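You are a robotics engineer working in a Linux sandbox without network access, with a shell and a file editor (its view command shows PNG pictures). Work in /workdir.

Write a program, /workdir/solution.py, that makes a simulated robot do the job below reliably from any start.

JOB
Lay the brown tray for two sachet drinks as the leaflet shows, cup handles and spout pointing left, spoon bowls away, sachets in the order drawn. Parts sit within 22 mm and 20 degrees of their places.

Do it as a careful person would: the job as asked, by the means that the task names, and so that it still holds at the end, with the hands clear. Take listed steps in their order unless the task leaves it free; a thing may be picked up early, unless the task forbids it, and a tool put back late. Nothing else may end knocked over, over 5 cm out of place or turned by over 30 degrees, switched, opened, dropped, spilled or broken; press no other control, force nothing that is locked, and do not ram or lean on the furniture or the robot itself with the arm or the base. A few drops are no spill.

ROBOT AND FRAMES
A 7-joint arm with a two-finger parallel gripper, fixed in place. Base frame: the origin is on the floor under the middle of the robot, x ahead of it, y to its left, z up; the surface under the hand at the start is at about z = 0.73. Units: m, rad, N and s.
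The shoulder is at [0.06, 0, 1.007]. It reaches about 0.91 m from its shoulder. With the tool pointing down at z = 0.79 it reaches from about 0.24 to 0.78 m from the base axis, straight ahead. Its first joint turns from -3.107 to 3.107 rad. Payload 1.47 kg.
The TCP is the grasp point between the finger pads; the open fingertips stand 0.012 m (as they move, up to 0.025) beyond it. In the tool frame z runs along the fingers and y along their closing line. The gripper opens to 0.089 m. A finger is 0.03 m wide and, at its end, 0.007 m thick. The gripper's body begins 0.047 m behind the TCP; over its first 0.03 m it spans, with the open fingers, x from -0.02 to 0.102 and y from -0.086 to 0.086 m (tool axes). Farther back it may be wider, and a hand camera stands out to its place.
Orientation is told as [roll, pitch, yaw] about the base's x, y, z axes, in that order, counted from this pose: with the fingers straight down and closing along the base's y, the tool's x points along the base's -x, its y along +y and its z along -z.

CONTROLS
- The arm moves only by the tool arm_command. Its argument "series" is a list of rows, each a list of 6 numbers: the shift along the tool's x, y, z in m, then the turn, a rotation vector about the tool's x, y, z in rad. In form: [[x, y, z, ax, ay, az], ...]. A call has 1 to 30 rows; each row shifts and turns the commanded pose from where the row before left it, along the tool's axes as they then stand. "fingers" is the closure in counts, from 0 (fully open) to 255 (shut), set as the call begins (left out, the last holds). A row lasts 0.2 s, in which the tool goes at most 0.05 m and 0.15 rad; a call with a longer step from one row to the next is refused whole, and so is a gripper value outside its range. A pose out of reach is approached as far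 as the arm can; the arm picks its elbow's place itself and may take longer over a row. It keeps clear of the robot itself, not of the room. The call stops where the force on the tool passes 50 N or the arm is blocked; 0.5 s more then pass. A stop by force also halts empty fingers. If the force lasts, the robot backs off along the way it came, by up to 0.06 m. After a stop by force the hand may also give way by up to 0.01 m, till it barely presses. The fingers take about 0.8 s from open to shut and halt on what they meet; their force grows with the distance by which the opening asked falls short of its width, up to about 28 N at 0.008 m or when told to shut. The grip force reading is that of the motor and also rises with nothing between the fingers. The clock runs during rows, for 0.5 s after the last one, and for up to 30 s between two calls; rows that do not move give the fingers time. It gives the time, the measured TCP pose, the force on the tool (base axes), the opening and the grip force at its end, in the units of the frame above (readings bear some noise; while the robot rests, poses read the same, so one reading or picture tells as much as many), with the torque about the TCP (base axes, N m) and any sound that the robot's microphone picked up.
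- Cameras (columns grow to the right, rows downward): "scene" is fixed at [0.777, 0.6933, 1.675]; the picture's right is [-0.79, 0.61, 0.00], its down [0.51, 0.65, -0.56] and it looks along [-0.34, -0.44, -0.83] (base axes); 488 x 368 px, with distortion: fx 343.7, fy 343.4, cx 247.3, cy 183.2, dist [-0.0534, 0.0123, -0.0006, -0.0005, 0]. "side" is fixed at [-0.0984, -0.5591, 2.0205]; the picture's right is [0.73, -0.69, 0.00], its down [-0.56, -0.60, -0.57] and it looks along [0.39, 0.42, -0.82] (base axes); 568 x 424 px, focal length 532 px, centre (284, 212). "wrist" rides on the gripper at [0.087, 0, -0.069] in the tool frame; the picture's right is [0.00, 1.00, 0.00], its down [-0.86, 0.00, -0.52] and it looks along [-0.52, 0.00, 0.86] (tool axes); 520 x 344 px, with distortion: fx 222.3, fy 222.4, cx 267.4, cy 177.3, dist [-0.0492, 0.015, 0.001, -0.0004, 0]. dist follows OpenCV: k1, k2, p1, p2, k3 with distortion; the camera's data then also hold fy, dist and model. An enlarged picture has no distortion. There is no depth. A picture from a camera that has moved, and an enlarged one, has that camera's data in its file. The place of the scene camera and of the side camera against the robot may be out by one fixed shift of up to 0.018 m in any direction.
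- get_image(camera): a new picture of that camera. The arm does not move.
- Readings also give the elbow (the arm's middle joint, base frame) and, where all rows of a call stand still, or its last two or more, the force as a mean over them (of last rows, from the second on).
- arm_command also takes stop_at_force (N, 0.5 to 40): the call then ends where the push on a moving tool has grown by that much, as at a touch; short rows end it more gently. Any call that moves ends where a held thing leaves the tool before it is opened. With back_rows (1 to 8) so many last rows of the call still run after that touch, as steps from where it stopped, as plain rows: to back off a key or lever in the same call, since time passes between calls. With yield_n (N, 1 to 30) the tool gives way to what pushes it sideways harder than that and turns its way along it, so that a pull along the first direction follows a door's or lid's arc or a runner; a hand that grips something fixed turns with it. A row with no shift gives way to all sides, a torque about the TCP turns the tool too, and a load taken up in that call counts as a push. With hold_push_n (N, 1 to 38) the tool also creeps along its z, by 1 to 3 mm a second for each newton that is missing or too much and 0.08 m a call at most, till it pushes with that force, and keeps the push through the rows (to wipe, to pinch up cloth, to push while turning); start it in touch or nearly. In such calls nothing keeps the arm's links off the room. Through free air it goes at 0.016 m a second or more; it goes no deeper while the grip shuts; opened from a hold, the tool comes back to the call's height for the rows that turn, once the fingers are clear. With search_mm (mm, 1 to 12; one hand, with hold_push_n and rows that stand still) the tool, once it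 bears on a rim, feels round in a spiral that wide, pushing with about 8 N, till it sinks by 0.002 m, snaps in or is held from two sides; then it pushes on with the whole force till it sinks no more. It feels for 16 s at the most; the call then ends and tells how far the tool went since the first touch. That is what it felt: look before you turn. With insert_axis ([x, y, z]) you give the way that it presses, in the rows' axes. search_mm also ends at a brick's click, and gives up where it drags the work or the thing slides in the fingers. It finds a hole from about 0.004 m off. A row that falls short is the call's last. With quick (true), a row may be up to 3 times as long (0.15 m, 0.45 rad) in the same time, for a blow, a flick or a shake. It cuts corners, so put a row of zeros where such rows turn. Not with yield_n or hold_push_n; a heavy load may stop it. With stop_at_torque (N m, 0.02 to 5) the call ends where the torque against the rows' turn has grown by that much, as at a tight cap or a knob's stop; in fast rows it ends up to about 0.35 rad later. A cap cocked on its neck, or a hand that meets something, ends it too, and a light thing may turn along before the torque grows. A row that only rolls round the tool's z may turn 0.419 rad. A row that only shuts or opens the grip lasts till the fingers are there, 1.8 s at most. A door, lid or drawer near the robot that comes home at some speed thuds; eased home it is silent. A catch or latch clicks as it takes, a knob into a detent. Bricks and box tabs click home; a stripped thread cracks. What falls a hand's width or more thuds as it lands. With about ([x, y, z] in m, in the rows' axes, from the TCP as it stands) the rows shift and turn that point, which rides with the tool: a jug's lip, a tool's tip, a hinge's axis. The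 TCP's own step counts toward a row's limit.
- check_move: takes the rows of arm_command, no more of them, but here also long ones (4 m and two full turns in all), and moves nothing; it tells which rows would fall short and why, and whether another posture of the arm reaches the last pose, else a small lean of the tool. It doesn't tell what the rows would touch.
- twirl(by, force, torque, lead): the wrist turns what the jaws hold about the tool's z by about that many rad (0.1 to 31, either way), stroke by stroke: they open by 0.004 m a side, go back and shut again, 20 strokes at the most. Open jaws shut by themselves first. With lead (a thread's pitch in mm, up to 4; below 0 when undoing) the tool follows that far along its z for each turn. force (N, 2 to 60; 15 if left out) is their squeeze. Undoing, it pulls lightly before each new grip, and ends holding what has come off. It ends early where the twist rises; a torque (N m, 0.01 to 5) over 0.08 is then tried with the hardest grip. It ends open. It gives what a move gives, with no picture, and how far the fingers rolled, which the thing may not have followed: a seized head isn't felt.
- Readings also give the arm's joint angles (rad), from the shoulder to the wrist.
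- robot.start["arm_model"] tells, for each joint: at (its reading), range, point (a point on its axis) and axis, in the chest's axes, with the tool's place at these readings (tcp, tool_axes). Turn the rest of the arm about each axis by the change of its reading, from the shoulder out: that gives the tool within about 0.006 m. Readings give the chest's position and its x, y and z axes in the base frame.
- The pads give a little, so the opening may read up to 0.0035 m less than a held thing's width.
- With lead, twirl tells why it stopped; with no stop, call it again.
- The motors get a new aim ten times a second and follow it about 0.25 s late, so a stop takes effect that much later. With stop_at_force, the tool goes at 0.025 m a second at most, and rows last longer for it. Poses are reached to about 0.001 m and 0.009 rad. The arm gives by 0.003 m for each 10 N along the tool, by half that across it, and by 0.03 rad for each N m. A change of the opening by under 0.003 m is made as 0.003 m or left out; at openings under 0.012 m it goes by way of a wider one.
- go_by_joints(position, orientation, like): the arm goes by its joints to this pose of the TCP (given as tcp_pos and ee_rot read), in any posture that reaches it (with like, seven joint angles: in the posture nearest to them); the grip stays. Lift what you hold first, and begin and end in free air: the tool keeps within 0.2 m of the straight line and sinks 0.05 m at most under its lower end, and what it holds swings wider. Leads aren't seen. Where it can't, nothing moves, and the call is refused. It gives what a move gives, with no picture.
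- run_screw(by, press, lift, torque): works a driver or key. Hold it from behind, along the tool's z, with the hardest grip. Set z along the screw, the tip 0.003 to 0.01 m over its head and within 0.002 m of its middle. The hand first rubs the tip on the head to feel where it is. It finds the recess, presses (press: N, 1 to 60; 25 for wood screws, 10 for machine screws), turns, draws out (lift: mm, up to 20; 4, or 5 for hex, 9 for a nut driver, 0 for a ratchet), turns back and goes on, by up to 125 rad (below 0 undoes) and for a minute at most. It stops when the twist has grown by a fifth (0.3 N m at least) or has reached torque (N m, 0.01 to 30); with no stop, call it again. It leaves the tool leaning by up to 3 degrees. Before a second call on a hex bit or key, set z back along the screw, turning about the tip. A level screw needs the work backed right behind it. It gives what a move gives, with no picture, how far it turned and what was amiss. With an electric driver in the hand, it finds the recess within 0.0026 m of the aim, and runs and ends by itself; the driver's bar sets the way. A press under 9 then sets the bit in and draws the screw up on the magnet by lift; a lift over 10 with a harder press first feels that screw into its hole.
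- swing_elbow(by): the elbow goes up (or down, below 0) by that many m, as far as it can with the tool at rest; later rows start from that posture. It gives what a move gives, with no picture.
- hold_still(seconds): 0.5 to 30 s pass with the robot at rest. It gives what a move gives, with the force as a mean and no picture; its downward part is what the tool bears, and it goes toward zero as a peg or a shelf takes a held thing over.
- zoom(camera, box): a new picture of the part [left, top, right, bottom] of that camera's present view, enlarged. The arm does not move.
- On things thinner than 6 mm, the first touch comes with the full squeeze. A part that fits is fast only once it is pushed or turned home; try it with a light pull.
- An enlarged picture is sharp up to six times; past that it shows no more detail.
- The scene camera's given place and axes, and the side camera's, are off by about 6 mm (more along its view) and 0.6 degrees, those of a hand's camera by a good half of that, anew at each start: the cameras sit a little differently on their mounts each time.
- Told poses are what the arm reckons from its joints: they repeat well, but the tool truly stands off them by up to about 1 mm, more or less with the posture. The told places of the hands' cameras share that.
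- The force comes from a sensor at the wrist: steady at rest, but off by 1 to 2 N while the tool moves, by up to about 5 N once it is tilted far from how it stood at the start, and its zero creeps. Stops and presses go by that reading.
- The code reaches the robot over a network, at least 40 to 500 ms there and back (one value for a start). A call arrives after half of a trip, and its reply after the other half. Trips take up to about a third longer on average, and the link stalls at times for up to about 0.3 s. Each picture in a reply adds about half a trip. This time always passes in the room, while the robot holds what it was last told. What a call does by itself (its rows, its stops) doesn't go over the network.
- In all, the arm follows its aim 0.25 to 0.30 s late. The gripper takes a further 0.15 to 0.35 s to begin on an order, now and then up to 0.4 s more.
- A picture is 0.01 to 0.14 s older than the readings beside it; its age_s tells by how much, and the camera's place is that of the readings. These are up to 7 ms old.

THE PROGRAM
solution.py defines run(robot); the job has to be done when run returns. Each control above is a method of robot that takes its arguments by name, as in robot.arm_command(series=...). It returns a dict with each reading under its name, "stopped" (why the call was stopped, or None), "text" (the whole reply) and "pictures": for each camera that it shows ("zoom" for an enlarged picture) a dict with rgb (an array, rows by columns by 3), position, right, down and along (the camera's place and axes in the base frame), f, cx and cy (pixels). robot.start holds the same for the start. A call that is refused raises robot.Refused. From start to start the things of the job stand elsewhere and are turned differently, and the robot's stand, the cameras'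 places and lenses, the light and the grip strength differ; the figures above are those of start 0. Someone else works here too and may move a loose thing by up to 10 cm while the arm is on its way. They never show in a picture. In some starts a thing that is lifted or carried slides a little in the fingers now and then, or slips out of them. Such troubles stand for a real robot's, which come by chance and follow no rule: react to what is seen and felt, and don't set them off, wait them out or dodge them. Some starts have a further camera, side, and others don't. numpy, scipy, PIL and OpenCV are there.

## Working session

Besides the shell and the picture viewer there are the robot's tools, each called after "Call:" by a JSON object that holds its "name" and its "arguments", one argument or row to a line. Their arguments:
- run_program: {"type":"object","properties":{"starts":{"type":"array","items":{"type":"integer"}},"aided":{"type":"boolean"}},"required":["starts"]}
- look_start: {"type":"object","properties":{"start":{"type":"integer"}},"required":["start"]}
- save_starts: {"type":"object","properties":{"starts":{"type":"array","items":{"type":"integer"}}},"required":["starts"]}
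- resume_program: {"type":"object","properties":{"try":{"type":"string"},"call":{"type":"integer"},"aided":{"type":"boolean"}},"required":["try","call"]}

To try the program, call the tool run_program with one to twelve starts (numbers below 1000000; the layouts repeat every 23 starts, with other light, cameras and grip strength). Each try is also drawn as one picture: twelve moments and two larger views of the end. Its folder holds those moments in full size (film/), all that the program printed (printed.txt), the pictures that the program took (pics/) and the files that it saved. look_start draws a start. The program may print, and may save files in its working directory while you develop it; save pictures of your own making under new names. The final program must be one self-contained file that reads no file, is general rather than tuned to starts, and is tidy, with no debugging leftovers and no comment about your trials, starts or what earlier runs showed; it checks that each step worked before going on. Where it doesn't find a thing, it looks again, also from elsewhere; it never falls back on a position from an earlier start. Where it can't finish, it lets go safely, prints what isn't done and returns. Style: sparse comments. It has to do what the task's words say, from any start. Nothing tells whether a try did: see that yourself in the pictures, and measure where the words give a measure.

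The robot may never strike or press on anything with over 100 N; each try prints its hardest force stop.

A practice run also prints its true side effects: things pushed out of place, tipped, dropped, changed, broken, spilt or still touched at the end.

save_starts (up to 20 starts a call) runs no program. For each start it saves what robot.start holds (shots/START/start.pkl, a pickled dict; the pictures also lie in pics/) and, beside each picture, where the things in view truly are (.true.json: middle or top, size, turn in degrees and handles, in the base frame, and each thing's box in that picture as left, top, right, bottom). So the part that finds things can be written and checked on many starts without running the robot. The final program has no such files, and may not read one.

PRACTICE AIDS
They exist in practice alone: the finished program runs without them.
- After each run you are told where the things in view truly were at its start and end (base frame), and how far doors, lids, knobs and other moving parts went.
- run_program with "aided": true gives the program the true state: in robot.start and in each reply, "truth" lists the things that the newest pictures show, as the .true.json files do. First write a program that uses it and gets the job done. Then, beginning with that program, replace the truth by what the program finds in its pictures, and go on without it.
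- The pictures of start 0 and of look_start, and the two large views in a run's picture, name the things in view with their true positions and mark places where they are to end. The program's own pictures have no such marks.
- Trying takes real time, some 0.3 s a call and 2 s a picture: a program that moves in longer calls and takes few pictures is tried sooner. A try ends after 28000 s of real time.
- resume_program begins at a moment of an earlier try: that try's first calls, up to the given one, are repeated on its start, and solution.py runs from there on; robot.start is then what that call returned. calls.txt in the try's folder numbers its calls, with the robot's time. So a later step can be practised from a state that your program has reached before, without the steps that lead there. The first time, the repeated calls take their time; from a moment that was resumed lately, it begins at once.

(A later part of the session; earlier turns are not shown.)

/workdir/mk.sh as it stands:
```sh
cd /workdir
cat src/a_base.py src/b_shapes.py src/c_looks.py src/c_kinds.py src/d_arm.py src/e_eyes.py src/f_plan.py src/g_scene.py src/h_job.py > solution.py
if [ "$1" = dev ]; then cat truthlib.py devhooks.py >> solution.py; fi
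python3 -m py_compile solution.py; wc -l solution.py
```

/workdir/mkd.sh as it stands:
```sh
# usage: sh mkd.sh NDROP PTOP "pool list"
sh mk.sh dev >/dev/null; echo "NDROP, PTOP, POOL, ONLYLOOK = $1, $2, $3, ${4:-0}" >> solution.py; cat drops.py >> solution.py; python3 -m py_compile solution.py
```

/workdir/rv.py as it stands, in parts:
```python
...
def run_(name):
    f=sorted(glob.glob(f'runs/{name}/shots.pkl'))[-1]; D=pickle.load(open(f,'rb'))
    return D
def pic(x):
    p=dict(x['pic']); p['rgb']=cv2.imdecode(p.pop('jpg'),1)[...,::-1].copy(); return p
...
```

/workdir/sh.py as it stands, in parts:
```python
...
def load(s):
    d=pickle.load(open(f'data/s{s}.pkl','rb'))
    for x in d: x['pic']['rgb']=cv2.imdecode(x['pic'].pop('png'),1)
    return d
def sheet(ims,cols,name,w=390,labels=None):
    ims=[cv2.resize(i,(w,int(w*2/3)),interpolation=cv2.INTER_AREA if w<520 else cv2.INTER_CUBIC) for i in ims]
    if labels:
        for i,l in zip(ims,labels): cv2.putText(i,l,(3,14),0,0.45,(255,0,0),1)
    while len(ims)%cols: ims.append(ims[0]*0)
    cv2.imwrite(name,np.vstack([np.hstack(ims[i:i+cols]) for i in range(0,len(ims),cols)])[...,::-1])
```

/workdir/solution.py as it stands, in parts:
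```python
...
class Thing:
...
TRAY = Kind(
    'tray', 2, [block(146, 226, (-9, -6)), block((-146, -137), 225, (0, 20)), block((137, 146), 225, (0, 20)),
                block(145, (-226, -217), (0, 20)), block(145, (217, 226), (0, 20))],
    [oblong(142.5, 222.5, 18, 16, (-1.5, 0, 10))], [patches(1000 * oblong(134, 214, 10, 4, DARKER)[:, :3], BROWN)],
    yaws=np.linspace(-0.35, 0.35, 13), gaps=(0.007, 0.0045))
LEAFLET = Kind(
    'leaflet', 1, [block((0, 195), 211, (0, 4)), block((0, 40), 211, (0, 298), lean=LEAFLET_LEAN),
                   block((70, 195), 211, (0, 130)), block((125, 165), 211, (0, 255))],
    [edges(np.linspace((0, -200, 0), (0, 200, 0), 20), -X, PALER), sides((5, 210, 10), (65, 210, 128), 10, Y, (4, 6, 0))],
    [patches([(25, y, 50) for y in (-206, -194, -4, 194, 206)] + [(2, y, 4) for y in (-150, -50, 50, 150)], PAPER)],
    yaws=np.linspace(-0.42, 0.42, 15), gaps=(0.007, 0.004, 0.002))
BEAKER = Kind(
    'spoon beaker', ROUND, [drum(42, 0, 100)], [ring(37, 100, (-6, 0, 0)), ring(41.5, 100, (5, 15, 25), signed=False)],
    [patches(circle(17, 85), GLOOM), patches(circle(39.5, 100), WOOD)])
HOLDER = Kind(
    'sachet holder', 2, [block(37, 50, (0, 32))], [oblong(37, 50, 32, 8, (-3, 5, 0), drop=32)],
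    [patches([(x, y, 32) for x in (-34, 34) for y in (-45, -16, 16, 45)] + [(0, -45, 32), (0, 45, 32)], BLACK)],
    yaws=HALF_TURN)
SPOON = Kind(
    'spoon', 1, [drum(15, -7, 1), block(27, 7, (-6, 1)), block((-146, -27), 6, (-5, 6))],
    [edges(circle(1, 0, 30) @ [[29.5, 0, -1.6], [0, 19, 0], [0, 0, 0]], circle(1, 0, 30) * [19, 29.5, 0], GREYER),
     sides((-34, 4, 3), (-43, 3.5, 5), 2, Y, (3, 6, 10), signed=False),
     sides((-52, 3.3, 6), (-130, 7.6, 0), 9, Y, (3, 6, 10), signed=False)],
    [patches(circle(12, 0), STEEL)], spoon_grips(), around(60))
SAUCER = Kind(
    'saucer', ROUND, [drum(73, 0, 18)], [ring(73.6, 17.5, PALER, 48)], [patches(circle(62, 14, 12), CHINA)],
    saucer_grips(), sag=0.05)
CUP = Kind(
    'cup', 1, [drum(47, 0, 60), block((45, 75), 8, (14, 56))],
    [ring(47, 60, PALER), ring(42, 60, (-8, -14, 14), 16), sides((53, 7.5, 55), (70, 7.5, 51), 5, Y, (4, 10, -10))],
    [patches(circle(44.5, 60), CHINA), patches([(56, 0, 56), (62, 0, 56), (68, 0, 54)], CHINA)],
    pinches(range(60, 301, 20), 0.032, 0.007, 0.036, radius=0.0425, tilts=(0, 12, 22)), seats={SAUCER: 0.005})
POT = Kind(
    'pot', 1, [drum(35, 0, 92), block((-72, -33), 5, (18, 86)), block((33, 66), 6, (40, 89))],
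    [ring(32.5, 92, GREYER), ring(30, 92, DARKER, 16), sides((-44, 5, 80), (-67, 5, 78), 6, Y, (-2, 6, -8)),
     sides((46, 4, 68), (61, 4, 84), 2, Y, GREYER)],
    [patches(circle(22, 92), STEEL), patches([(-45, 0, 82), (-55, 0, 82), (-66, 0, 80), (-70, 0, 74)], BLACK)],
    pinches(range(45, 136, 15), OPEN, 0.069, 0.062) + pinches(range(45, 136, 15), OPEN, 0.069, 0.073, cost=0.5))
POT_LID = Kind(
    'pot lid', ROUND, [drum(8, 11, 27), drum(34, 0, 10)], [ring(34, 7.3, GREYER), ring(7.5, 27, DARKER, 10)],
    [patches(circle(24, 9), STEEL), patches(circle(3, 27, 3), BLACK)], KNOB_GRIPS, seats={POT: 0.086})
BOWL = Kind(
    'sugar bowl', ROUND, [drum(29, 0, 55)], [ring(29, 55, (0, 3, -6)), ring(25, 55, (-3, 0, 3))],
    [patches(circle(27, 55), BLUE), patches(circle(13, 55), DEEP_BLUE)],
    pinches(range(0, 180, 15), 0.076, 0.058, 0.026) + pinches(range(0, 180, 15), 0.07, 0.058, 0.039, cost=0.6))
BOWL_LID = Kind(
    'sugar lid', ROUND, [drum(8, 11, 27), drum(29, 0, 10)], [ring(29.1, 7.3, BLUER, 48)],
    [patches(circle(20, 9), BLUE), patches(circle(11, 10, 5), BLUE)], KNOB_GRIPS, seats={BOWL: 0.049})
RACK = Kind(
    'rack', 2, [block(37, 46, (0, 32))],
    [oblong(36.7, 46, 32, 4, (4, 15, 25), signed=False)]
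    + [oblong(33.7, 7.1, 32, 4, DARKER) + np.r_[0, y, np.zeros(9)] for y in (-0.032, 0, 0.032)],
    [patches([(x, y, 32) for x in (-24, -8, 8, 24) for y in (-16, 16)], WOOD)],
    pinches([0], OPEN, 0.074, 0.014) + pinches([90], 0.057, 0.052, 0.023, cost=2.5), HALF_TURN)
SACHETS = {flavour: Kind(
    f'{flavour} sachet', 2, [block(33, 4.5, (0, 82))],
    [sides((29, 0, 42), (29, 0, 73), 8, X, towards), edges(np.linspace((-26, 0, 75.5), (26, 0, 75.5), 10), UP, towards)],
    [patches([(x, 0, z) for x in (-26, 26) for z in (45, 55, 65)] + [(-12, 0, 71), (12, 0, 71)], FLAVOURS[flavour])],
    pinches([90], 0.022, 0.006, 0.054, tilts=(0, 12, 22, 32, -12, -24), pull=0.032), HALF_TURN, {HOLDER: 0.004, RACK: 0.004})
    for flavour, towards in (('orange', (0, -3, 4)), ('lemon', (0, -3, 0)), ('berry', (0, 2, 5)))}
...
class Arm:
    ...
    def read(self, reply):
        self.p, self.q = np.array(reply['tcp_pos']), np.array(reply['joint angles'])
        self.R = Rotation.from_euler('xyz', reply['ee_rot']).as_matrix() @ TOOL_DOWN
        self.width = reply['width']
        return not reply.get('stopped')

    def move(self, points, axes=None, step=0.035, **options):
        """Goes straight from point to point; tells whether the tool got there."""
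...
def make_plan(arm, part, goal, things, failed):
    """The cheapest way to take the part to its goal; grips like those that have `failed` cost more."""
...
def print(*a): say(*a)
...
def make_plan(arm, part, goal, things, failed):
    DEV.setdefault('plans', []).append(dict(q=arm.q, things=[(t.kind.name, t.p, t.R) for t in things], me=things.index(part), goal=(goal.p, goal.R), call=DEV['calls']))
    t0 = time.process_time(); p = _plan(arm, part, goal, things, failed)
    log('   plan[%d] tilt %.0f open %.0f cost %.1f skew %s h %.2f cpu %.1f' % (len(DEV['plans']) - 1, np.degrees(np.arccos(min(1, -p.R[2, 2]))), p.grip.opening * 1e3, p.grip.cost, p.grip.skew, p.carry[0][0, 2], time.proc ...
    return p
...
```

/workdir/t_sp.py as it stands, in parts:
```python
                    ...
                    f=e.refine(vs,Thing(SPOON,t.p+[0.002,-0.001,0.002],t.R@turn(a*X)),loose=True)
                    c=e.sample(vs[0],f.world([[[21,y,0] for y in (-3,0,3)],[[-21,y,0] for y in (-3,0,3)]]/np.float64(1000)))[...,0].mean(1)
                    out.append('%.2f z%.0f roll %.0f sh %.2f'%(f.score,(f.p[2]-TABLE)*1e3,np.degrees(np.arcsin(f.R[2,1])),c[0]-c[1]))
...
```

Call:
{"name": "run_program", "arguments": {
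  "starts": [412,413,414,415,416,417],
  "aided": true
}}

```text
start 412: the program ran to its end; ended at 738 s after 457 calls; force stops 0; side effects: none; picture: runs/023_start412/film.png
truly, at the start (base frame, m): serving tray middle [0.47, -0.06, 0.74], turned -90.0 degrees; saucer middle [0.359, 0.271, 0.739], turned -94.0 degrees; cup middle [0.568, 0.248, 0.76], turned -21.0 degrees; spoon middle [0.529, 0.39, 0.809], turned -159.0 degrees; saucer middle [0.362, -0.444, 0.739], turned -93.0 degrees; cup middle [0.529, -0.364, 0.76], turned 25.0 degrees; spoon middle [0.532, 0.411, 0.809], turned 139.0 degrees; sachet rack middle [0.493, -0.581, 0.746], turned 88.0 degrees; orange sachet middle [0.696, -0.375, 0.775], turned -90.0 degrees; lemon sachet middle [0.632, -0.375, 0.775], turned -90.0 degrees; berry sachet middle [0.664, -0.375, 0.775], turned -90.0 degrees; hot water pot middle [0.783, 0.29, 0.776], turned -71.0 degrees; pot lid middle [0.392, 0.45, 0.743], turned -150.0 degrees; sugar bowl middle [0.578, -0.492, 0.757], turned 87.0 degrees; sugar lid middle [0.33, -0.581, 0.743], turned -112.0 degrees; leaflet middle [0.791, -0.054, 0.863], turned -92.0 degrees
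truly, at the end (base frame, m): serving tray middle [0.47, -0.06, 0.74], turned -90.0 degrees; saucer middle [0.408, 0.074, 0.744], turned 177.0 degrees; cup middle [0.411, 0.088, 0.77], turned 90.0 degrees; spoon middle [0.424, -0.236, 0.742], turned 0.0 degrees; saucer middle [0.41, -0.132, 0.744], turned 11.0 degrees; cup middle [0.412, -0.123, 0.77], turned 89.0 degrees; spoon middle [0.423, -0.025, 0.742], turned -1.0 degrees; sachet rack middle [0.554, 0.09, 0.751], turned 180.0 degrees; orange sachet middle [0.672, -0.391, 0.801], turned -90.0 degrees; lemon sachet middle [0.632, -0.375, 0.775], turned -90.0 degrees; berry sachet middle [0.663, -0.375, 0.775], turned -90.0 degrees; hot water pot middle [0.557, -0.108, 0.781], turned -89.0 degrees; pot lid middle [0.556, -0.104, 0.834], turned 135.0 degrees; sugar bowl middle [0.564, -0.232, 0.762], turned 85.0 degrees; sugar lid middle [0.563, -0.232, 0.797], turned -82.0 degrees; leaflet middle [0.791, -0.054, 0.863], turned -92.0 degrees
truly, parts that move: light switch rocker turns from -7 (shut) to 7 (open) degrees: 7 at the start, 7 to 7 on the way, 7 at the end
DROP[138] orange sachet 1 at [ 672. -391.  801.] off 66 tilt 21
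lemon sachet: no way to move the lemon sachet
lemon sachet: no way to move the lemon sachet
lemon sachet: no way to move the lemon sachet
berry sachet: no way to move the berry sachet
berry sachet: no way to move the berry sachet
berry sachet: no way to move the berry sachet
Not finished: not laid: orange sachet, lemon sachet, berry sachet
t 738 calls 457 pics 165 cpu 78 real 399

start 413: the program ran to its end; ended at 937 s after 541 calls; force stops 0; side effects: none; picture: runs/023_start413/film.png
truly, at the start (base frame, m): serving tray middle [0.42, -0.01, 0.74], turned -90.0 degrees; saucer middle [0.289, 0.337, 0.739], turned -70.0 degrees; cup middle [0.516, 0.301, 0.76], turned -34.0 degrees; spoon middle [0.466, 0.453, 0.809], turned -139.0 degrees; saucer middle [0.292, -0.332, 0.739], turned 176.0 degrees; cup middle [0.479, -0.314, 0.76], turned 25.0 degrees; spoon middle [0.462, 0.474, 0.809], turned 159.0 degrees; sachet rack middle [0.407, -0.487, 0.746], turned -76.0 degrees; orange sachet middle [0.646, -0.325, 0.775], turned -90.0 degrees; lemon sachet middle [0.582, -0.325, 0.775], turned -90.0 degrees; berry sachet middle [0.614, -0.325, 0.775], turned -90.0 degrees; hot water pot middle [0.679, 0.286, 0.776], turned -129.0 degrees; pot lid middle [0.303, 0.495, 0.743], turned -78.0 degrees; sugar bowl middle [0.619, -0.425, 0.757], turned -72.0 degrees; sugar lid middle [0.53, -0.475, 0.743], turned -167.0 degrees; spoon pot middle [0.478, 0.467, 0.78], turned -73.0 degrees
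truly, at the end (base frame, m): serving tray middle [0.416, -0.074, 0.74], turned -85.0 degrees; saucer middle [0.369, 0.212, 0.742], turned 157.0 degrees; cup middle [0.373, 0.229, 0.767], turned 85.0 degrees; spoon middle [0.481, 0.461, 0.809], turned -78.0 degrees; saucer middle [0.357, -0.147, 0.744], turned -88.0 degrees; cup middle [0.358, -0.138, 0.77], turned 95.0 degrees; spoon middle [0.368, -0.049, 0.742], turned 7.0 degrees; sachet rack middle [0.49, 0.076, 0.751], turned 5.0 degrees; orange sachet middle [0.459, -0.177, 0.74], turned 77.0 degrees; lemon sachet middle [0.515, -0.332, 0.735], turned -85.0 degrees; berry sachet middle [0.436, -0.067, 0.745], turned 77.0 degrees; hot water pot middle [0.509, -0.117, 0.781], turned -86.0 degrees; pot lid middle [0.509, -0.112, 0.834], turned 125.0 degrees; sugar bowl middle [0.526, -0.238, 0.762], turned -98.0 degrees; sugar lid middle [0.527, -0.239, 0.797], turned -149.0 degrees; leaflet middle [0.73, -0.062, 0.863], turned -91.0 degrees
truly, parts that move: light switch rocker turns from -7 (shut) to 7 (open) degrees: 7 at the start, 7 to 7 on the way, 7 at the end
left saucer: it slipped out of the fingers
right spoon: no way to move the spoon
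right spoon: no way to move the spoon
right spoon: no way to move the spoon
rack: the fingers met something
sugar lid: it slipped out of the fingers
pot lid: it slipped out of the fingers
DROP[180] orange sachet 12 at [ 459. -177.  740.] off 97 tilt 90
DROP[187] lemon sachet 1 at [ 515. -332.  735.] off 55 tilt 90
DROP[194] berry sachet 15 at [436. -67. 745.] off 36 tilt 86
Not finished: not laid: left saucer, right spoon, orange sachet, lemon sachet, berry sachet
t 936 calls 541 pics 197 cpu 80 real 451

start 414: the program ran to its end; ended at 870 s after 475 calls; force stops 0; side effects: none; picture: runs/023_start414/film.png
truly, at the start (base frame, m): serving tray middle [0.47, 0.04, 0.74], turned -90.0 degrees; saucer middle [0.362, 0.399, 0.739], turned -95.0 degrees; cup middle [0.543, 0.352, 0.76], turned 5.0 degrees; spoon middle [0.515, 0.509, 0.809], turned -130.0 degrees; saucer middle [0.353, -0.288, 0.739], turned -86.0 degrees; cup middle [0.529, -0.264, 0.76], turned 25.0 degrees; spoon middle [0.507, 0.529, 0.809], turned 167.0 degrees; sachet rack middle [0.506, -0.427, 0.746], turned -169.0 degrees; orange sachet middle [0.696, -0.275, 0.775], turned -90.0 degrees; lemon sachet middle [0.632, -0.275, 0.775], turned -90.0 degrees; berry sachet middle [0.664, -0.275, 0.775], turned -90.0 degrees; hot water pot middle [0.715, 0.337, 0.776], turned 107.0 degrees; pot lid middle [0.737, 0.477, 0.743], turned 37.0 degrees; sugar bowl middle [0.614, -0.462, 0.757], turned 21.0 degrees; sugar lid middle [0.39, -0.449, 0.743], turned 19.0 degrees; leaflet middle [0.774, 0.009, 0.863], turned -98.0 degrees
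truly, at the end (base frame, m): serving tray middle [0.47, 0.04, 0.74], turned -90.0 degrees; saucer middle [0.407, 0.175, 0.744], turned 158.0 degrees; cup middle [0.41, 0.189, 0.77], turned 91.0 degrees; spoon middle [0.426, -0.135, 0.742], turned -2.0 degrees; saucer middle [0.412, -0.031, 0.744], turned -13.0 degrees; cup middle [0.413, -0.022, 0.77], turned 91.0 degrees; spoon middle [0.423, 0.074, 0.742], turned 0.0 degrees; sachet rack middle [0.556, 0.183, 0.751], turned 0.0 degrees; orange sachet middle [0.575, -0.268, 0.735], turned 3.0 degrees; lemon sachet middle [0.508, -0.158, 0.752], turned -144.0 degrees; berry sachet middle [0.412, -0.032, 0.81], turned -31.0 degrees; hot water pot middle [0.558, -0.009, 0.781], turned -89.0 degrees; pot lid middle [0.558, -0.005, 0.834], turned -22.0 degrees; sugar bowl middle [0.565, -0.132, 0.762], turned 20.0 degrees; sugar lid middle [0.564, -0.131, 0.797], turned 64.0 degrees; leaflet middle [0.774, 0.009, 0.863], turned -98.0 degrees
truly, parts that move: light switch rocker turns from -7 (shut) to 7 (open) degrees: 7 at the start, 7 to 7 on the way, 7 at the end
left cup: the fingers met something
DROP[144] orange sachet 5 at [ 575. -268.  735.] off 117 tilt 90
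DROP[151] lemon sachet 9 at [ 508. -158.  752.] off 78 tilt 84
DROP[158] berry sachet 12 at [412. -32. 810.] off 43 tilt 51
Not finished: not laid: orange sachet, lemon sachet, berry sachet
t 869 calls 475 pics 161 cpu 72 real 430

start 415: the program ran to its end; ended at 932 s after 459 calls; force stops 0; side effects: none; picture: runs/023_start415/film.png
truly, at the start (base frame, m): serving tray middle [0.432, -0.024, 0.74], turned -88.0 degrees; saucer middle [0.285, 0.407, 0.739], turned 108.0 degrees; cup middle [0.5, 0.303, 0.76], turned 4.0 degrees; spoon middle [0.481, 0.416, 0.809], turned -162.0 degrees; saucer middle [0.298, -0.363, 0.739], turned -92.0 degrees; cup middle [0.483, -0.348, 0.76], turned -6.0 degrees; spoon middle [0.484, 0.437, 0.809], turned 136.0 degrees; sachet rack middle [0.447, -0.507, 0.746], turned 159.0 degrees; orange sachet middle [0.646, -0.325, 0.775], turned -90.0 degrees; lemon sachet middle [0.582, -0.325, 0.775], turned -90.0 degrees; berry sachet middle [0.614, -0.325, 0.775], turned -90.0 degrees; hot water pot middle [0.68, 0.373, 0.776], turned -38.0 degrees; pot lid middle [0.4, 0.558, 0.743], turned -106.0 degrees; sugar bowl middle [0.647, -0.427, 0.757], turned -111.0 degrees; sugar lid middle [0.312, -0.534, 0.743], turned -50.0 degrees; leaflet middle [0.728, -0.049, 0.863], turned -97.0 degrees
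truly, at the end (base frame, m): serving tray middle [0.432, -0.024, 0.74], turned -88.0 degrees; saucer middle [0.366, 0.111, 0.744], turned -11.0 degrees; cup middle [0.37, 0.126, 0.77], turned 90.0 degrees; spoon middle [0.396, -0.2, 0.742], turned 2.0 degrees; saucer middle [0.375, -0.098, 0.744], turned 1.0 degrees; cup middle [0.379, -0.088, 0.77], turned 92.0 degrees; spoon middle [0.389, 0.01, 0.742], turned 2.0 degrees; sachet rack middle [0.513, 0.124, 0.751], turned -178.0 degrees; orange sachet middle [0.495, 0.054, 0.757], turned 2.0 degrees; lemon sachet middle [0.582, -0.325, 0.775], turned -90.0 degrees; berry sachet middle [0.614, -0.325, 0.775], turned -90.0 degrees; hot water pot middle [0.523, -0.069, 0.781], turned -87.0 degrees; pot lid middle [0.523, -0.065, 0.834], turned -179.0 degrees; sugar bowl middle [0.534, -0.191, 0.762], turned -109.0 degrees; sugar lid middle [0.535, -0.19, 0.797], turned -17.0 degrees; leaflet middle [0.728, -0.049, 0.863], turned -97.0 degrees
DROP[138] orange sachet 18 at [495.  54. 757.] off 72 tilt 58
lemon sachet: no way to move the lemon sachet
lemon sachet: no way to move the lemon sachet
lemon sachet: no way to move the lemon sachet
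berry sachet: no way to move the berry sachet
berry sachet: no way to move the berry sachet
berry sachet: no way to move the berry sachet
Not finished: not laid: orange sachet, lemon sachet, berry sachet
t 932 calls 459 pics 165 cpu 77 real 432

start 416: the program ran to its end; ended at 770 s after 465 calls; force stops 0; side effects: none; picture: runs/023_start416/film.png
truly, at the start (base frame, m): serving tray middle [0.42, 0.09, 0.74], turned -90.0 degrees; saucer middle [0.301, 0.438, 0.739], turned -87.0 degrees; cup middle [0.507, 0.396, 0.76], turned 2.0 degrees; spoon middle [0.455, 0.515, 0.809], turned -156.0 degrees; saucer middle [0.281, -0.259, 0.739], turned -90.0 degrees; cup middle [0.466, -0.239, 0.76], turned 20.0 degrees; spoon middle [0.457, 0.536, 0.809], turned 142.0 degrees; sachet rack middle [0.441, -0.396, 0.746], turned 147.0 degrees; orange sachet middle [0.646, -0.225, 0.775], turned -90.0 degrees; lemon sachet middle [0.582, -0.225, 0.775], turned -90.0 degrees; berry sachet middle [0.614, -0.225, 0.775], turned -90.0 degrees; hot water pot middle [0.646, 0.482, 0.776], turned -88.0 degrees; pot lid middle [0.401, 0.649, 0.743], turned 45.0 degrees; sugar bowl middle [0.559, -0.397, 0.757], turned -178.0 degrees; sugar lid middle [0.301, -0.396, 0.743], turned -174.0 degrees; leaflet middle [0.716, 0.08, 0.863], turned -99.0 degrees
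truly, at the end (base frame, m): serving tray middle [0.42, 0.09, 0.74], turned -90.0 degrees; saucer middle [0.358, 0.228, 0.744], turned 153.0 degrees; cup middle [0.362, 0.242, 0.77], turned 90.0 degrees; spoon middle [0.378, -0.088, 0.742], turned 0.0 degrees; saucer middle [0.354, 0.02, 0.744], turned 29.0 degrees; cup middle [0.357, 0.029, 0.77], turned 89.0 degrees; spoon middle [0.376, 0.123, 0.742], turned 0.0 degrees; sachet rack middle [0.506, 0.233, 0.751], turned -180.0 degrees; orange sachet middle [0.434, 0.041, 0.753], turned -70.0 degrees; lemon sachet middle [0.503, -0.183, 0.741], turned -140.0 degrees; berry sachet middle [0.65, -0.306, 0.735], turned 174.0 degrees; hot water pot middle [0.511, 0.041, 0.781], turned -90.0 degrees; pot lid middle [0.51, 0.043, 0.834], turned -15.0 degrees; sugar bowl middle [0.517, -0.083, 0.762], turned -178.0 degrees; sugar lid middle [0.517, -0.083, 0.797], turned -170.0 degrees
sugar lid: it has been moved
DROP[142] orange sachet 14 at [434.  41. 753.] off 82 tilt 66
DROP[149] lemon sachet 2 at [ 503. -183.  741.] off 39 tilt 77
DROP[156] berry sachet 1 at [ 650. -306.  735.] off 136 tilt 90
Not finished: not laid: orange sachet, lemon sachet, berry sachet
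t 770 calls 465 pics 159 cpu 71 real 402

start 417: the program ran to its end; ended at 739 s after 456 calls; force stops 0; side effects: none; picture: runs/023_start417/film.png
truly, at the start (base frame, m): serving tray middle [0.47, -0.01, 0.74], turned -90.0 degrees; saucer middle [0.351, 0.325, 0.739], turned -96.0 degrees; cup middle [0.529, 0.295, 0.76], turned -25.0 degrees; spoon middle [0.537, 0.426, 0.809], turned -178.0 degrees; saucer middle [0.342, -0.399, 0.739], turned 107.0 degrees; cup middle [0.529, -0.314, 0.76], turned 25.0 degrees; spoon middle [0.546, 0.445, 0.809], turned 120.0 degrees; sachet rack middle [0.817, -0.324, 0.746], turned 76.0 degrees; orange sachet middle [0.696, -0.325, 0.775], turned -90.0 degrees; lemon sachet middle [0.632, -0.325, 0.775], turned -90.0 degrees; berry sachet middle [0.664, -0.325, 0.775], turned -90.0 degrees; hot water pot middle [0.756, 0.365, 0.776], turned -30.0 degrees; pot lid middle [0.327, 0.491, 0.744], turned -109.0 degrees; sugar bowl middle [0.556, -0.504, 0.757], turned -61.0 degrees; sugar lid middle [0.426, -0.567, 0.743], turned 137.0 degrees; leaflet middle [0.809, -0.009, 0.863], turned -88.0 degrees
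truly, at the end (base frame, m): serving tray middle [0.47, -0.01, 0.74], turned -90.0 degrees; saucer middle [0.407, 0.128, 0.744], turned 157.0 degrees; cup middle [0.411, 0.142, 0.77], turned 89.0 degrees; spoon middle [0.427, -0.187, 0.742], turned 1.0 degrees; saucer middle [0.411, -0.083, 0.744], turned -164.0 degrees; cup middle [0.413, -0.074, 0.77], turned 89.0 degrees; spoon middle [0.426, 0.024, 0.742], turned 1.0 degrees; sachet rack middle [0.557, 0.131, 0.751], turned -180.0 degrees; orange sachet middle [0.614, -0.251, 0.758], turned -106.0 degrees; lemon sachet middle [0.538, 0.034, 0.743], turned 13.0 degrees; berry sachet middle [0.667, -0.325, 0.775], turned -90.0 degrees; hot water pot middle [0.558, -0.058, 0.781], turned -90.0 degrees; pot lid middle [0.559, -0.055, 0.834], turned -169.0 degrees; sugar bowl middle [0.565, -0.182, 0.762], turned -46.0 degrees; sugar lid middle [0.565, -0.182, 0.797], turned -178.0 degrees; leaflet middle [0.809, -0.009, 0.863], turned -88.0 degrees
truly, parts that move: light switch rocker turns from -7 (shut) to 7 (open) degrees: 7 at the start, 7 to 7 on the way, 7 at the end
DROP[138] orange sachet 2 at [ 614. -251.  758.] off 13 tilt 90
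DROP[145] lemon sachet 18 at [538.  34. 743.] off 70 tilt 90
berry sachet: no way to move the berry sachet
berry sachet: no way to move the berry sachet
berry sachet: no way to move the berry sachet
Not finished: not laid: orange sachet, lemon sachet, berry sachet
t 739 calls 456 pics 160 cpu 74 real 398
```

```bash
cd /workdir && sed -n '/LAY left saucer/,$p' runs/023_start413/log.txt | head -90 | cut -c1-185
```

```text
 178 #106 LAY left saucer
 184 #110   fit[54] tray 0.78 at [420.7  -8.1 730. ] moved [0. 0. 0.] yaw 0 tilt 0 err [0.7 1.9 0. ] yaw 0 truetilt 0 cpu 0.2
 189 #114   fit[56] saucer 0.85 at [288.7 337.9 730. ] moved [-0.1  0.   0. ] yaw 0 tilt 0 err [-0.3  0.9  0. ] yaw 0 truetilt 0 cpu 0.1
 189 #114    plan[0] tilt 50 open 16 cost 0.0 skew 0.0 h 0.86 cpu 0.5
 205 #120    shut 8.4
 212 #122       stopped stopped in row 20: the held thing left the tool; the commanded pose is now the measured on w 0.0
 216 #124 left saucer: it slipped out of the fingers
 216 #124 LAY right saucer
 220 #128   fit[59] tray 0.40 at [416.9 -76.1 730. ] moved [ -3.8 -68.1   0. ] yaw 5 tilt 0 err [ 1.9 -1.1  0. ] yaw -0 truetilt 0 cpu 0.2
 224 #132   fit[61] tray 0.63 at [416.8 -75.3 730. ] moved [-0.   0.8  0. ] yaw 5 tilt 0 err [ 1.8 -0.3  0. ] yaw -0 truetilt 0 cpu 0.2
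 229 #136   fit[63] saucer 0.69 at [ 298.6 -384.1  730. ] moved [  6.5 -51.9   0. ] yaw 0 tilt 0 err [-0.4 -0.1  0. ] yaw 0 truetilt 0 cpu 0.1
 234 #140   fit[65] saucer 0.83 at [ 298.2 -384.3  730. ] moved [-0.3 -0.2  0. ] yaw 0 tilt 0 err [-0.8 -0.3  0. ] yaw 0 truetilt 0 cpu 0.2
 234 #140    plan[1] tilt 50 open 16 cost 0.0 skew 0.0 h 0.88 cpu 0.6
 249 #146    shut 8.0
 266 #151    set [-0.6  0.1  0.7] w 4.0
 274 #157   fit[68] saucer 0.89 at [ 356.3 -147.2  735. ] moved [-9.   5.9  0. ] yaw 0 tilt 0 err [-0.7 -0.2  0. ] yaw 0 truetilt 0 cpu 0.2
 274 #157    end right saucer [-9.   5.9  0. ] yaw -5 tilt 0 True
 274 #157 LAY right spoon
 278 #161   fit[70] tray 0.72 at [415.9 -73.2 730. ] moved [-0.9  2.2  0. ] yaw 5 tilt 0 err [-0.1  0.8  0. ] yaw -0 truetilt 0 cpu 0.2
 284 #165   fit[72] spoon beaker 0.43 at [475.9 467.  730. ] moved [0. 0. 0.] yaw 0 tilt 0 err [-2.1  0.   0. ] yaw 0 truetilt 0 cpu 0.1
 288 #169   fit[74] spoon 0.56 at [429.8 486.1 859. ] moved [ 0.4  0.1 -0.9] yaw 161 tilt 124 err [-2.4  0.7  2.7] yaw 2 truetilt 122 cpu 0.2
 292 #173   fit[76] spoon 0.56 at [440.  431.3 855.1] moved [-0.5 -0.3 -0.7] yaw -139 tilt 59 err [1.1 1.8 1.8] yaw -0 truetilt 49 cpu 0.2
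 292 #173 right spoon: no way to move the spoon
 292 #173 LAY right spoon
 298 #177   fit[78] tray 0.58 at [416.4 -74.  730. ] moved [-0.5  1.4  0. ] yaw 5 tilt 0 err [0.4 0.  0. ] yaw -0 truetilt 0 cpu 0.2
 303 #181   fit[80] spoon beaker 0.41 at [475.8 467.1 730. ] moved [-0.   0.1  0. ] yaw 0 tilt 0 err [-2.2  0.1  0. ] yaw 0 truetilt 0 cpu 0.1
 307 #185   fit[82] spoon 0.54 at [429.4 486.  858.8] moved [-0.3 -0.1 -0.2] yaw 161 tilt 124 err [-2.8  0.6  2.5] yaw 2 truetilt 122 cpu 0.1
 312 #189   fit[84] spoon 0.56 at [440.4 430.7 852.6] moved [ 0.3 -0.5 -2.5] yaw -138 tilt 58 err [ 1.4  1.3 -0.7] yaw 1 truetilt 49 cpu 0.1
 312 #189 right spoon: no way to move the spoon
 312 #189 LAY right spoon
 317 #193   fit[86] tray 0.59 at [416.3 -74.6 730. ] moved [-0.5  0.7  0. ] yaw 5 tilt 0 err [ 0.3 -0.6  0. ] yaw -0 truetilt 0 cpu 0.2
 323 #197   fit[88] spoon beaker 0.42 at [475.7 467.5 730. ] moved [-0.1  0.4  0. ] yaw 0 tilt 0 err [-2.3  0.5  0. ] yaw 0 truetilt 0 cpu 0.1
 327 #201   fit[90] spoon 0.55 at [429.5 485.8 859.6] moved [ 0.1 -0.2  0.8] yaw 160 tilt 124 err [-2.7  0.4  3.3] yaw 1 truetilt 122 cpu 0.1
 331 #205   fit[92] spoon 0.56 at [440.7 431.3 853.8] moved [0.3 0.6 1.2] yaw -138 tilt 58 err [1.8 1.9 0.4] yaw 1 truetilt 49 cpu 0.2
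 331 #205 right spoon: no way to move the spoon
 331 #205 LAY left spoon
 338 #209   fit[94] tray 0.58 at [415.5 -73.7 730. ] moved [-1.4  1.7  0. ] yaw 5 tilt 0 err [-0.5  0.3  0. ] yaw -0 truetilt 0 cpu 0.2
 344 #213   fit[96] spoon beaker 0.42 at [475.8 467.2 730. ] moved [ 0.  -0.3  0. ] yaw 0 tilt 0 err [-2.2  0.2  0. ] yaw 0 truetilt 0 cpu 0.1
 350 #217   fit[98] spoon 0.56 at [440.5 430.8 853.9] moved [-0.2 -0.5  0.2] yaw -139 tilt 58 err [1.6 1.4 0.6] yaw 0 truetilt 49 cpu 0.1
 354 #221   fit[100] spoon 0.54 at [429.3 486.5 858.3] moved [-0.2  0.8 -1.2] yaw 162 tilt 124 err [-2.9  1.1  2.1] yaw 3 truetilt 122 cpu 0.2
 354 #221    plan[5] tilt 74 open 50 cost 0.0 skew 0 h 1.00 cpu 0.4
 368 #227    shut 38.0
 400 #234    set [-0.6 -0.2 -0.6] w 38.0
 407 #240   fit[102] spoon 0.71 at [425.5 -40.1 743.7] moved [-2.4  0.2 -1.3] yaw 7 tilt 3 err [ 1.9  1.  -2. ] yaw 1 truetilt 7 cpu 0.2
 407 #240    end left spoon [-2.4  0.2 -1.3] yaw 2 tilt 3 True
 407 #240 LAY rack
 412 #244   fit[104] tray 0.49 at [416.2 -74.7 730. ] moved [-0.6  0.6  0. ] yaw 5 tilt 0 err [ 0.2 -0.7  0. ] yaw -0 truetilt 0 cpu 0.3
 419 #248   fit[106] rack 0.68 at [ 406.3 -486.7  730. ] moved [0.  0.4 0. ] yaw 103 tilt 0 err [-0.7  0.3  0. ] yaw -1 truetilt 0 cpu 0.9
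 419 #248    plan[6] tilt 0 open 89 cost 0.0 skew 0.0 h 0.85 cpu 0.3
 430 #251       stopped stopped in row 27: the force on the tool changed by as much as was asked; the commanded po w 88.7
 433 #252 rack: the fingers met something
 433 #252 LAY rack
 438 #256   fit[108] tray 0.71 at [415.5 -73.2 730. ] moved [-1.4  2.2  0. ] yaw 5 tilt 0 err [-0.5  0.8  0. ] yaw -0 truetilt 0 cpu 0.2
 444 #260   fit[110] rack 0.62 at [ 408.1 -431.3  730. ] moved [ 1.8 55.4  0. ] yaw 99 tilt 0 err [ 0.1 -0.3  0. ] yaw -0 truetilt 0 cpu 0.9
 449 #264   fit[112] rack 0.70 at [ 407.8 -431.4  730. ] moved [-0.3 -0.1  0. ] yaw 99 tilt 0 err [-0.2 -0.4  0. ] yaw -0 truetilt 0 cpu 0.9
 449 #264    plan[7] tilt 0 open 89 cost 0.0 skew 0.0 h 0.85 cpu 0.2
 463 #269    shut 73.9
 477 #274    set [0.5 0.7 0.4] w 73.9
 485 #280   fit[115] rack 0.77 at [490.4  75.7 735. ] moved [0.3 1.1 0. ] yaw 5 tilt 0 err [ 0.4 -0.3  0. ] yaw -0 truetilt 0 cpu 0.8
 485 #280    end rack [0.3 1.1 0. ] yaw 0 tilt 0 True
 485 #280 LAY pot
 491 #284   fit[117] tray 0.57 at [415.4 -74.6 730. ] moved [-1.4  0.7  0. ] yaw 5 tilt 0 err [-0.6 -0.6  0. ] yaw 0 truetilt 0 cpu 0.2
 495 #288   fit[119] pot 0.57 at [682.2 289.8 730. ] moved [-0.  -0.3  0. ] yaw 51 tilt 0 err [0.5 0.4 0. ] yaw 0 truetilt 0 cpu 0.4
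 495 #288    plan[8] tilt 0 open 89 cost 0.0 skew 0.0 h 0.88 cpu 0.3
 507 #293    shut 70.5
 519 #298    set [ 0.6 -0.  -0. ] w 70.5
 526 #304   fit[122] pot 0.53 at [ 508.6 -112.5  735. ] moved [0.2 0.1 0. ] yaw 95 tilt 0 err [-0.1  0.2  0. ] yaw 1 truetilt 0 cpu 0.4
 526 #304    end pot [0.2 0.1 0. ] yaw -0 tilt 0 True
 526 #304 LAY sugar bowl
 532 #308   fit[124] tray 0.68 at [415.9 -73.2 730. ] moved [-0.9  2.1  0. ] yaw 5 tilt 0 err [-0.1  0.8  0. ] yaw -0 truetilt 0 cpu 0.2
 538 #312   fit[126] sugar bowl 0.50 at [ 618.7 -425.3  730. ] moved [-0.1  0.2  0. ] yaw 0 tilt 0 err [-0.3 -0.3  0. ] yaw 0 truetilt 0 cpu 0.2
 538 #312    plan[9] tilt 0 open 76 cost 0.0 skew 0.0 h 0.87 cpu 0.8
 551 #317    shut 58.0
 565 #322    set [ 0.1 -0.1  0.1] w 58.0
 572 #328   fit[129] sugar bowl 0.49 at [ 526.2 -238.4  735. ] moved [-0.1  0.1  0. ] yaw 0 tilt 0 err [ 0.2 -0.4  0. ] yaw 0 truetilt 0 cpu 0.2
 572 #328    end sugar bowl [-0.1  0.1  0. ] yaw -5 tilt 0 True
 572 #328 LAY left cup
 579 #332   fit[131] saucer 0.09 at [342.6  62.1 730. ] moved [-1.7  4.1  0. ] yaw 5 tilt 0 err [ -26.4 -149.9    5. ] yaw 0 truetilt 5 cpu 0.2
 584 #336   fit[133] saucer 0.09 at [343.1  60.9 730. ] moved [-1.2  2.9  0. ] yaw 5 tilt 0 err [ -25.9 -151.1    5. ] yaw 0 truetilt 5 cpu 0.1
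 584 #336 SWEEP 0.1 left cup
 607 #350   fit[140] saucer 0.66 at [369.3 211.6 730. ] moved [ 1.5 -0.3  0. ] yaw 0 tilt 0 err [ 0.3 -0.4  5. ] yaw 0 truetilt 5 cpu 0.2
 611 #354   fit[142] cup 0.76 at [504.8 309.  730. ] moved [ 0.2 -0.   0. ] yaw -34 tilt 0 err [-0.   0.5  0. ] yaw -0 truetilt 0 cpu 0.3
 611 #354    plan[10] tilt 0 open 32 cost 0.0 skew 0.0 h 0.84 cpu 0.2
 623 #359    shut 8.4
 637 #364    set [1.7 1.5 6.6] w 8.4
 644 #370   fit[145] cup 0.58 at [371.3 217.  735. ] moved [1.9 5.4 0. ] yaw 86 tilt 0 err [-0.6  1.5  4. ] yaw 1 truetilt 5 cpu 0.3
 644 #370    end left cup [1.9 5.4 0. ] yaw -9 tilt 0 True
 644 #370 LAY right cup
 650 #374   fit[147] saucer 0.94 at [ 356.6 -147.   735. ] moved [0.2 0.2 0. ] yaw 0 tilt 0 err [-0.4 -0.   0. ] yaw 0 truetilt 0 cpu 0.2
 656 #378   fit[149] cup 0.75 at [ 469.  -338.3  730. ] moved [  2.2 -18.2   0. ] yaw 24 tilt 0 err [-0.6  0.2  0. ] yaw -0 truetilt 0 cpu 0.3
```

View /workdir/runs/023_start413/film.png

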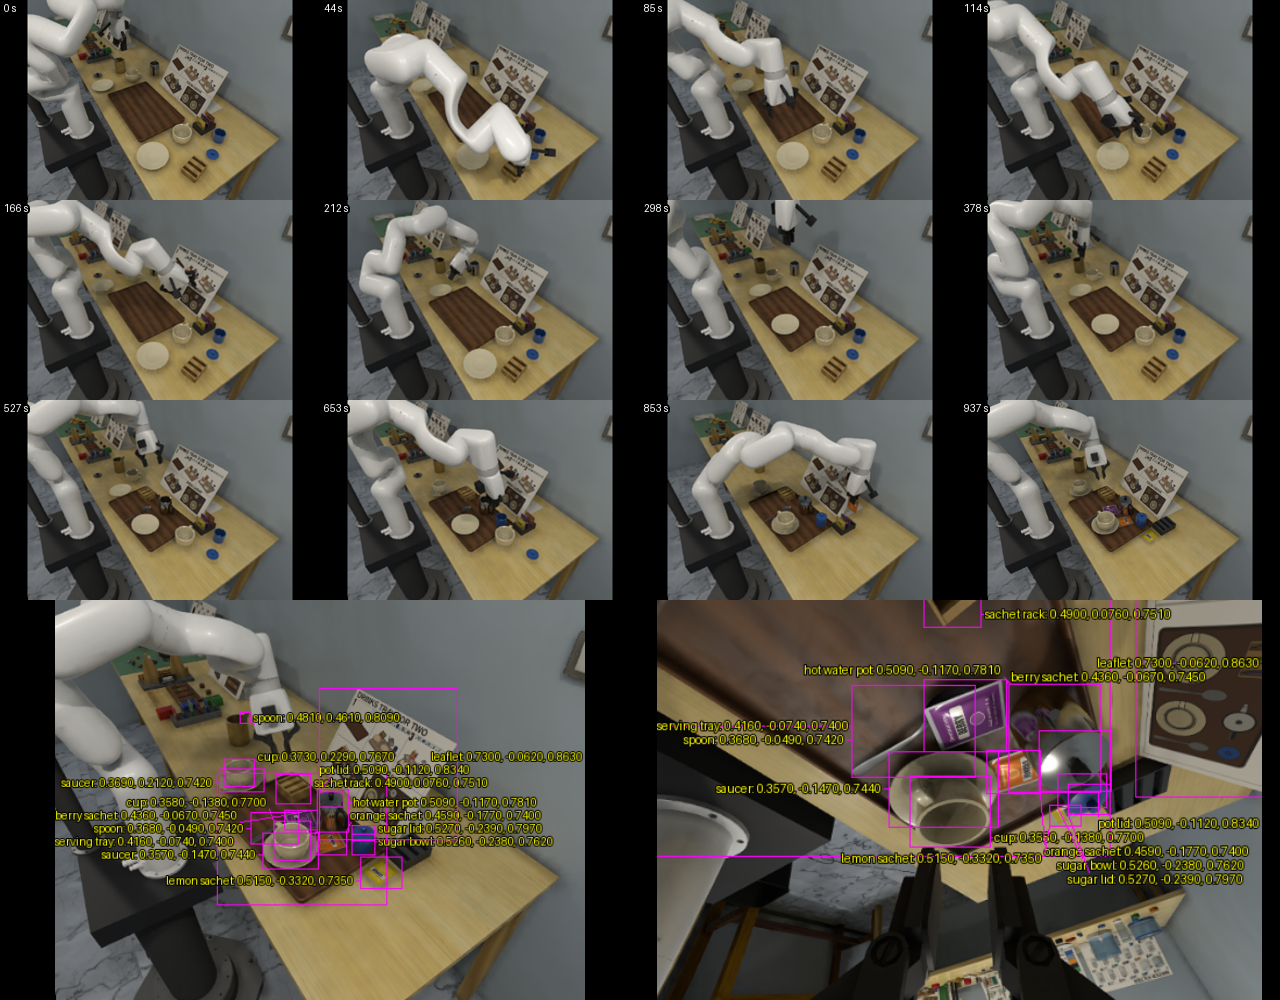

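```bash
cd /workdir && sed -n 113,126p runs/023_start413/calls.txt | cut -c1-300; cat > /tmp/mkres.py <<'E'
import pickle,subprocess
subprocess.run('sh mk.sh',shell=True)
D=pickle.load(open('runs/023_start413/shots.pkl','rb')); P=D['plans'][0]
src=open('solution.py').read()
src+=f'''
from numpy import array, float32
START={D['start']!r}
THINGS={P['things']!r}
def run(robot):
    K={{k.name:k for k in (TRAY,LEAFLET,BEAKER,HOLDER,SPOON,SAUCER,CUP,POT,POT_LID,BOWL,BOWL_LID,RACK,*SACHETS.values())}}
    st=robot.start
    class R0: start=START; Refused=robot.Refused
    arm=Arm(R0); arm.robot=robot; arm.q=array({list(P['q'])!r})
    things=[Thing(K[n],p,R) for n,p,R in THINGS]; part=things[{P['me']}]
    plan=make_plan(arm,part,Thing(SAUCER,*{P['goal']!r}),things,[]); arm.read(st)
    points,axes=plan.carry
    def rep(tag):
        o=robot.get_image(camera='wrist')
        print(tag,np.round(arm.p*1e3),'w %.1f'%(arm.width*1e3),[(t['name'],t['centre'],t.get('tilt')) for t in o['truth'] if t['name'] in('saucer','serving tray') and t['centre'][1]>-0.2])
    arm.move([plan.pull,points[0]],[plan.R,axes[0]],step=0.015); rep('up')
    for i in range(1,21,4):
        ok=arm.move(points[i:i+4],axes[i:i+4]); rep(i+3)
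        if not ok: break
'''
open('solution.py','w').write(src.replace('np.float64','float'))
E
python3 /tmp/mkres.py; python3 -m py_compile solution.py
```

```text
113 188.9 s go_by_joints
114 189.1 s zoom
115 192.0 s arm_command
116 194.9 s go_by_joints
117 199.3 s arm_command
118 203.4 s arm_command
119 203.6 s zoom
120 205.3 s arm_command
121 207.7 s arm_command
122 212.3 s arm_command
123 213.8 s arm_command
124 215.5 s arm_command
125 217.8 s go_by_joints
126 218.0 s zoom
1070 solution.py
```

Call:
{"name": "resume_program", "arguments": {
  "try": "023_start413",
  "call": 120,
  "aided": true
}}

```text
start 413: the program ran to its end; ended at 211 s after 4 calls; force stops 0; side effects: none; picture: runs/024_start413/film.png
truly, at the start (base frame, m): serving tray middle [0.42, -0.01, 0.74], turned -90.0 degrees; saucer middle [0.289, 0.337, 0.739], turned -70.0 degrees; cup middle [0.516, 0.301, 0.76], turned -34.0 degrees; spoon middle [0.466, 0.453, 0.809], turned -139.0 degrees; saucer middle [0.292, -0.332, 0.739], turned 176.0 degrees; cup middle [0.479, -0.314, 0.76], turned 25.0 degrees; spoon middle [0.462, 0.474, 0.809], turned 159.0 degrees; sachet rack middle [0.407, -0.487, 0.746], turned -76.0 degrees; orange sachet middle [0.646, -0.325, 0.775], turned -90.0 degrees; lemon sachet middle [0.582, -0.325, 0.775], turned -90.0 degrees; berry sachet middle [0.614, -0.325, 0.775], turned -90.0 degrees; hot water pot middle [0.679, 0.286, 0.776], turned -129.0 degrees; pot lid middle [0.303, 0.495, 0.743], turned -78.0 degrees; sugar bowl middle [0.619, -0.425, 0.757], turned -72.0 degrees; sugar lid middle [0.53, -0.475, 0.743], turned -167.0 degrees; spoon pot middle [0.478, 0.467, 0.78], turned -73.0 degrees
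truly, at the end (base frame, m): serving tray middle [0.42, -0.01, 0.74], turned -90.0 degrees; saucer middle [0.284, 0.361, 0.739], turned -59.0 degrees; cup middle [0.516, 0.301, 0.76], turned -34.0 degrees; spoon middle [0.466, 0.453, 0.809], turned -139.0 degrees; saucer middle [0.292, -0.332, 0.739], turned 176.0 degrees; cup middle [0.479, -0.314, 0.76], turned 25.0 degrees; spoon middle [0.462, 0.474, 0.809], turned 159.0 degrees; sachet rack middle [0.407, -0.487, 0.746], turned -76.0 degrees; orange sachet middle [0.646, -0.325, 0.775], turned -90.0 degrees; lemon sachet middle [0.582, -0.325, 0.775], turned -90.0 degrees; berry sachet middle [0.614, -0.325, 0.775], turned -90.0 degrees; hot water pot middle [0.679, 0.286, 0.776], turned -129.0 degrees; pot lid middle [0.303, 0.495, 0.743], turned -78.0 degrees; sugar bowl middle [0.619, -0.425, 0.757], turned -72.0 degrees; sugar lid middle [0.53, -0.475, 0.743], turned -167.0 degrees; spoon pot middle [0.478, 0.467, 0.78], turned -73.0 degrees
truly, parts that move: light switch rocker turns from -7 (shut) to 7 (open) degrees: 7 at the start, 7 to 7 on the way, 7 at the end
up [270. 411. 863.] w 0.0 [('serving tray', [0.42, -0.01, 0.74], 0), ('saucer', [0.284, 0.361, 0.741], 3)]
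4 [274. 403. 864.] w 0.0 [('serving tray', [0.42, -0.01, 0.74], 0), ('saucer', [0.284, 0.361, 0.739], 0)]
```

```bash
cd /workdir && cat sh.py | head -20; cat > /tmp/a.py <<'E'
exec(open('rv.py').read())
ims=[]
for s in range(412,418):
    D=run_(f'023_start{s}')
    for i,x in enumerate(D['shots']):
        if 'drop' in x: ims.append(pic(D['shots'][i-1])['rgb'])
print(len(ims),ims[0].shape)
sheet(ims,4,'pics/m1.png',390)
x=D['shots'][-1]; print([t for t in x['truth'] if 'sachet' in t['name']][:2])
E
OMP_NUM_THREADS=1 python3 /tmp/a.py
```

```text
import pickle,sys,cv2,numpy as np
def load(s):
    d=pickle.load(open(f'data/s{s}.pkl','rb'))
    for x in d: x['pic']['rgb']=cv2.imdecode(x['pic'].pop('png'),1)
    return d
def sheet(ims,cols,name,w=390,labels=None):
    ims=[cv2.resize(i,(w,int(w*2/3)),interpolation=cv2.INTER_AREA if w<520 else cv2.INTER_CUBIC) for i in ims]
    if labels:
        for i,l in zip(ims,labels): cv2.putText(i,l,(3,14),0,0.45,(255,0,0),1)
    while len(ims)%cols: ims.append(ims[0]*0)
    cv2.imwrite(name,np.vstack([np.hstack(ims[i:i+cols]) for i in range(0,len(ims),cols)])[...,::-1])
13 (347, 520, 3)
[{'name': 'sachet rack', 'centre': [0.557, 0.131, 0.751], 'size': [0.074, 0.092, 0.032], 'yaw': -180.0, 'tilt': 0, 'foot_top_z': [0.735, 0.767]}, {'name': 'orange sachet', 'centre': [0.614, -0.251, 0.758], 'size': [0.065, 0.009, 0.082], 'yaw': -106.0, 'tilt': 90, 'foot_top_z': [0.747, 0.769]}]
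```

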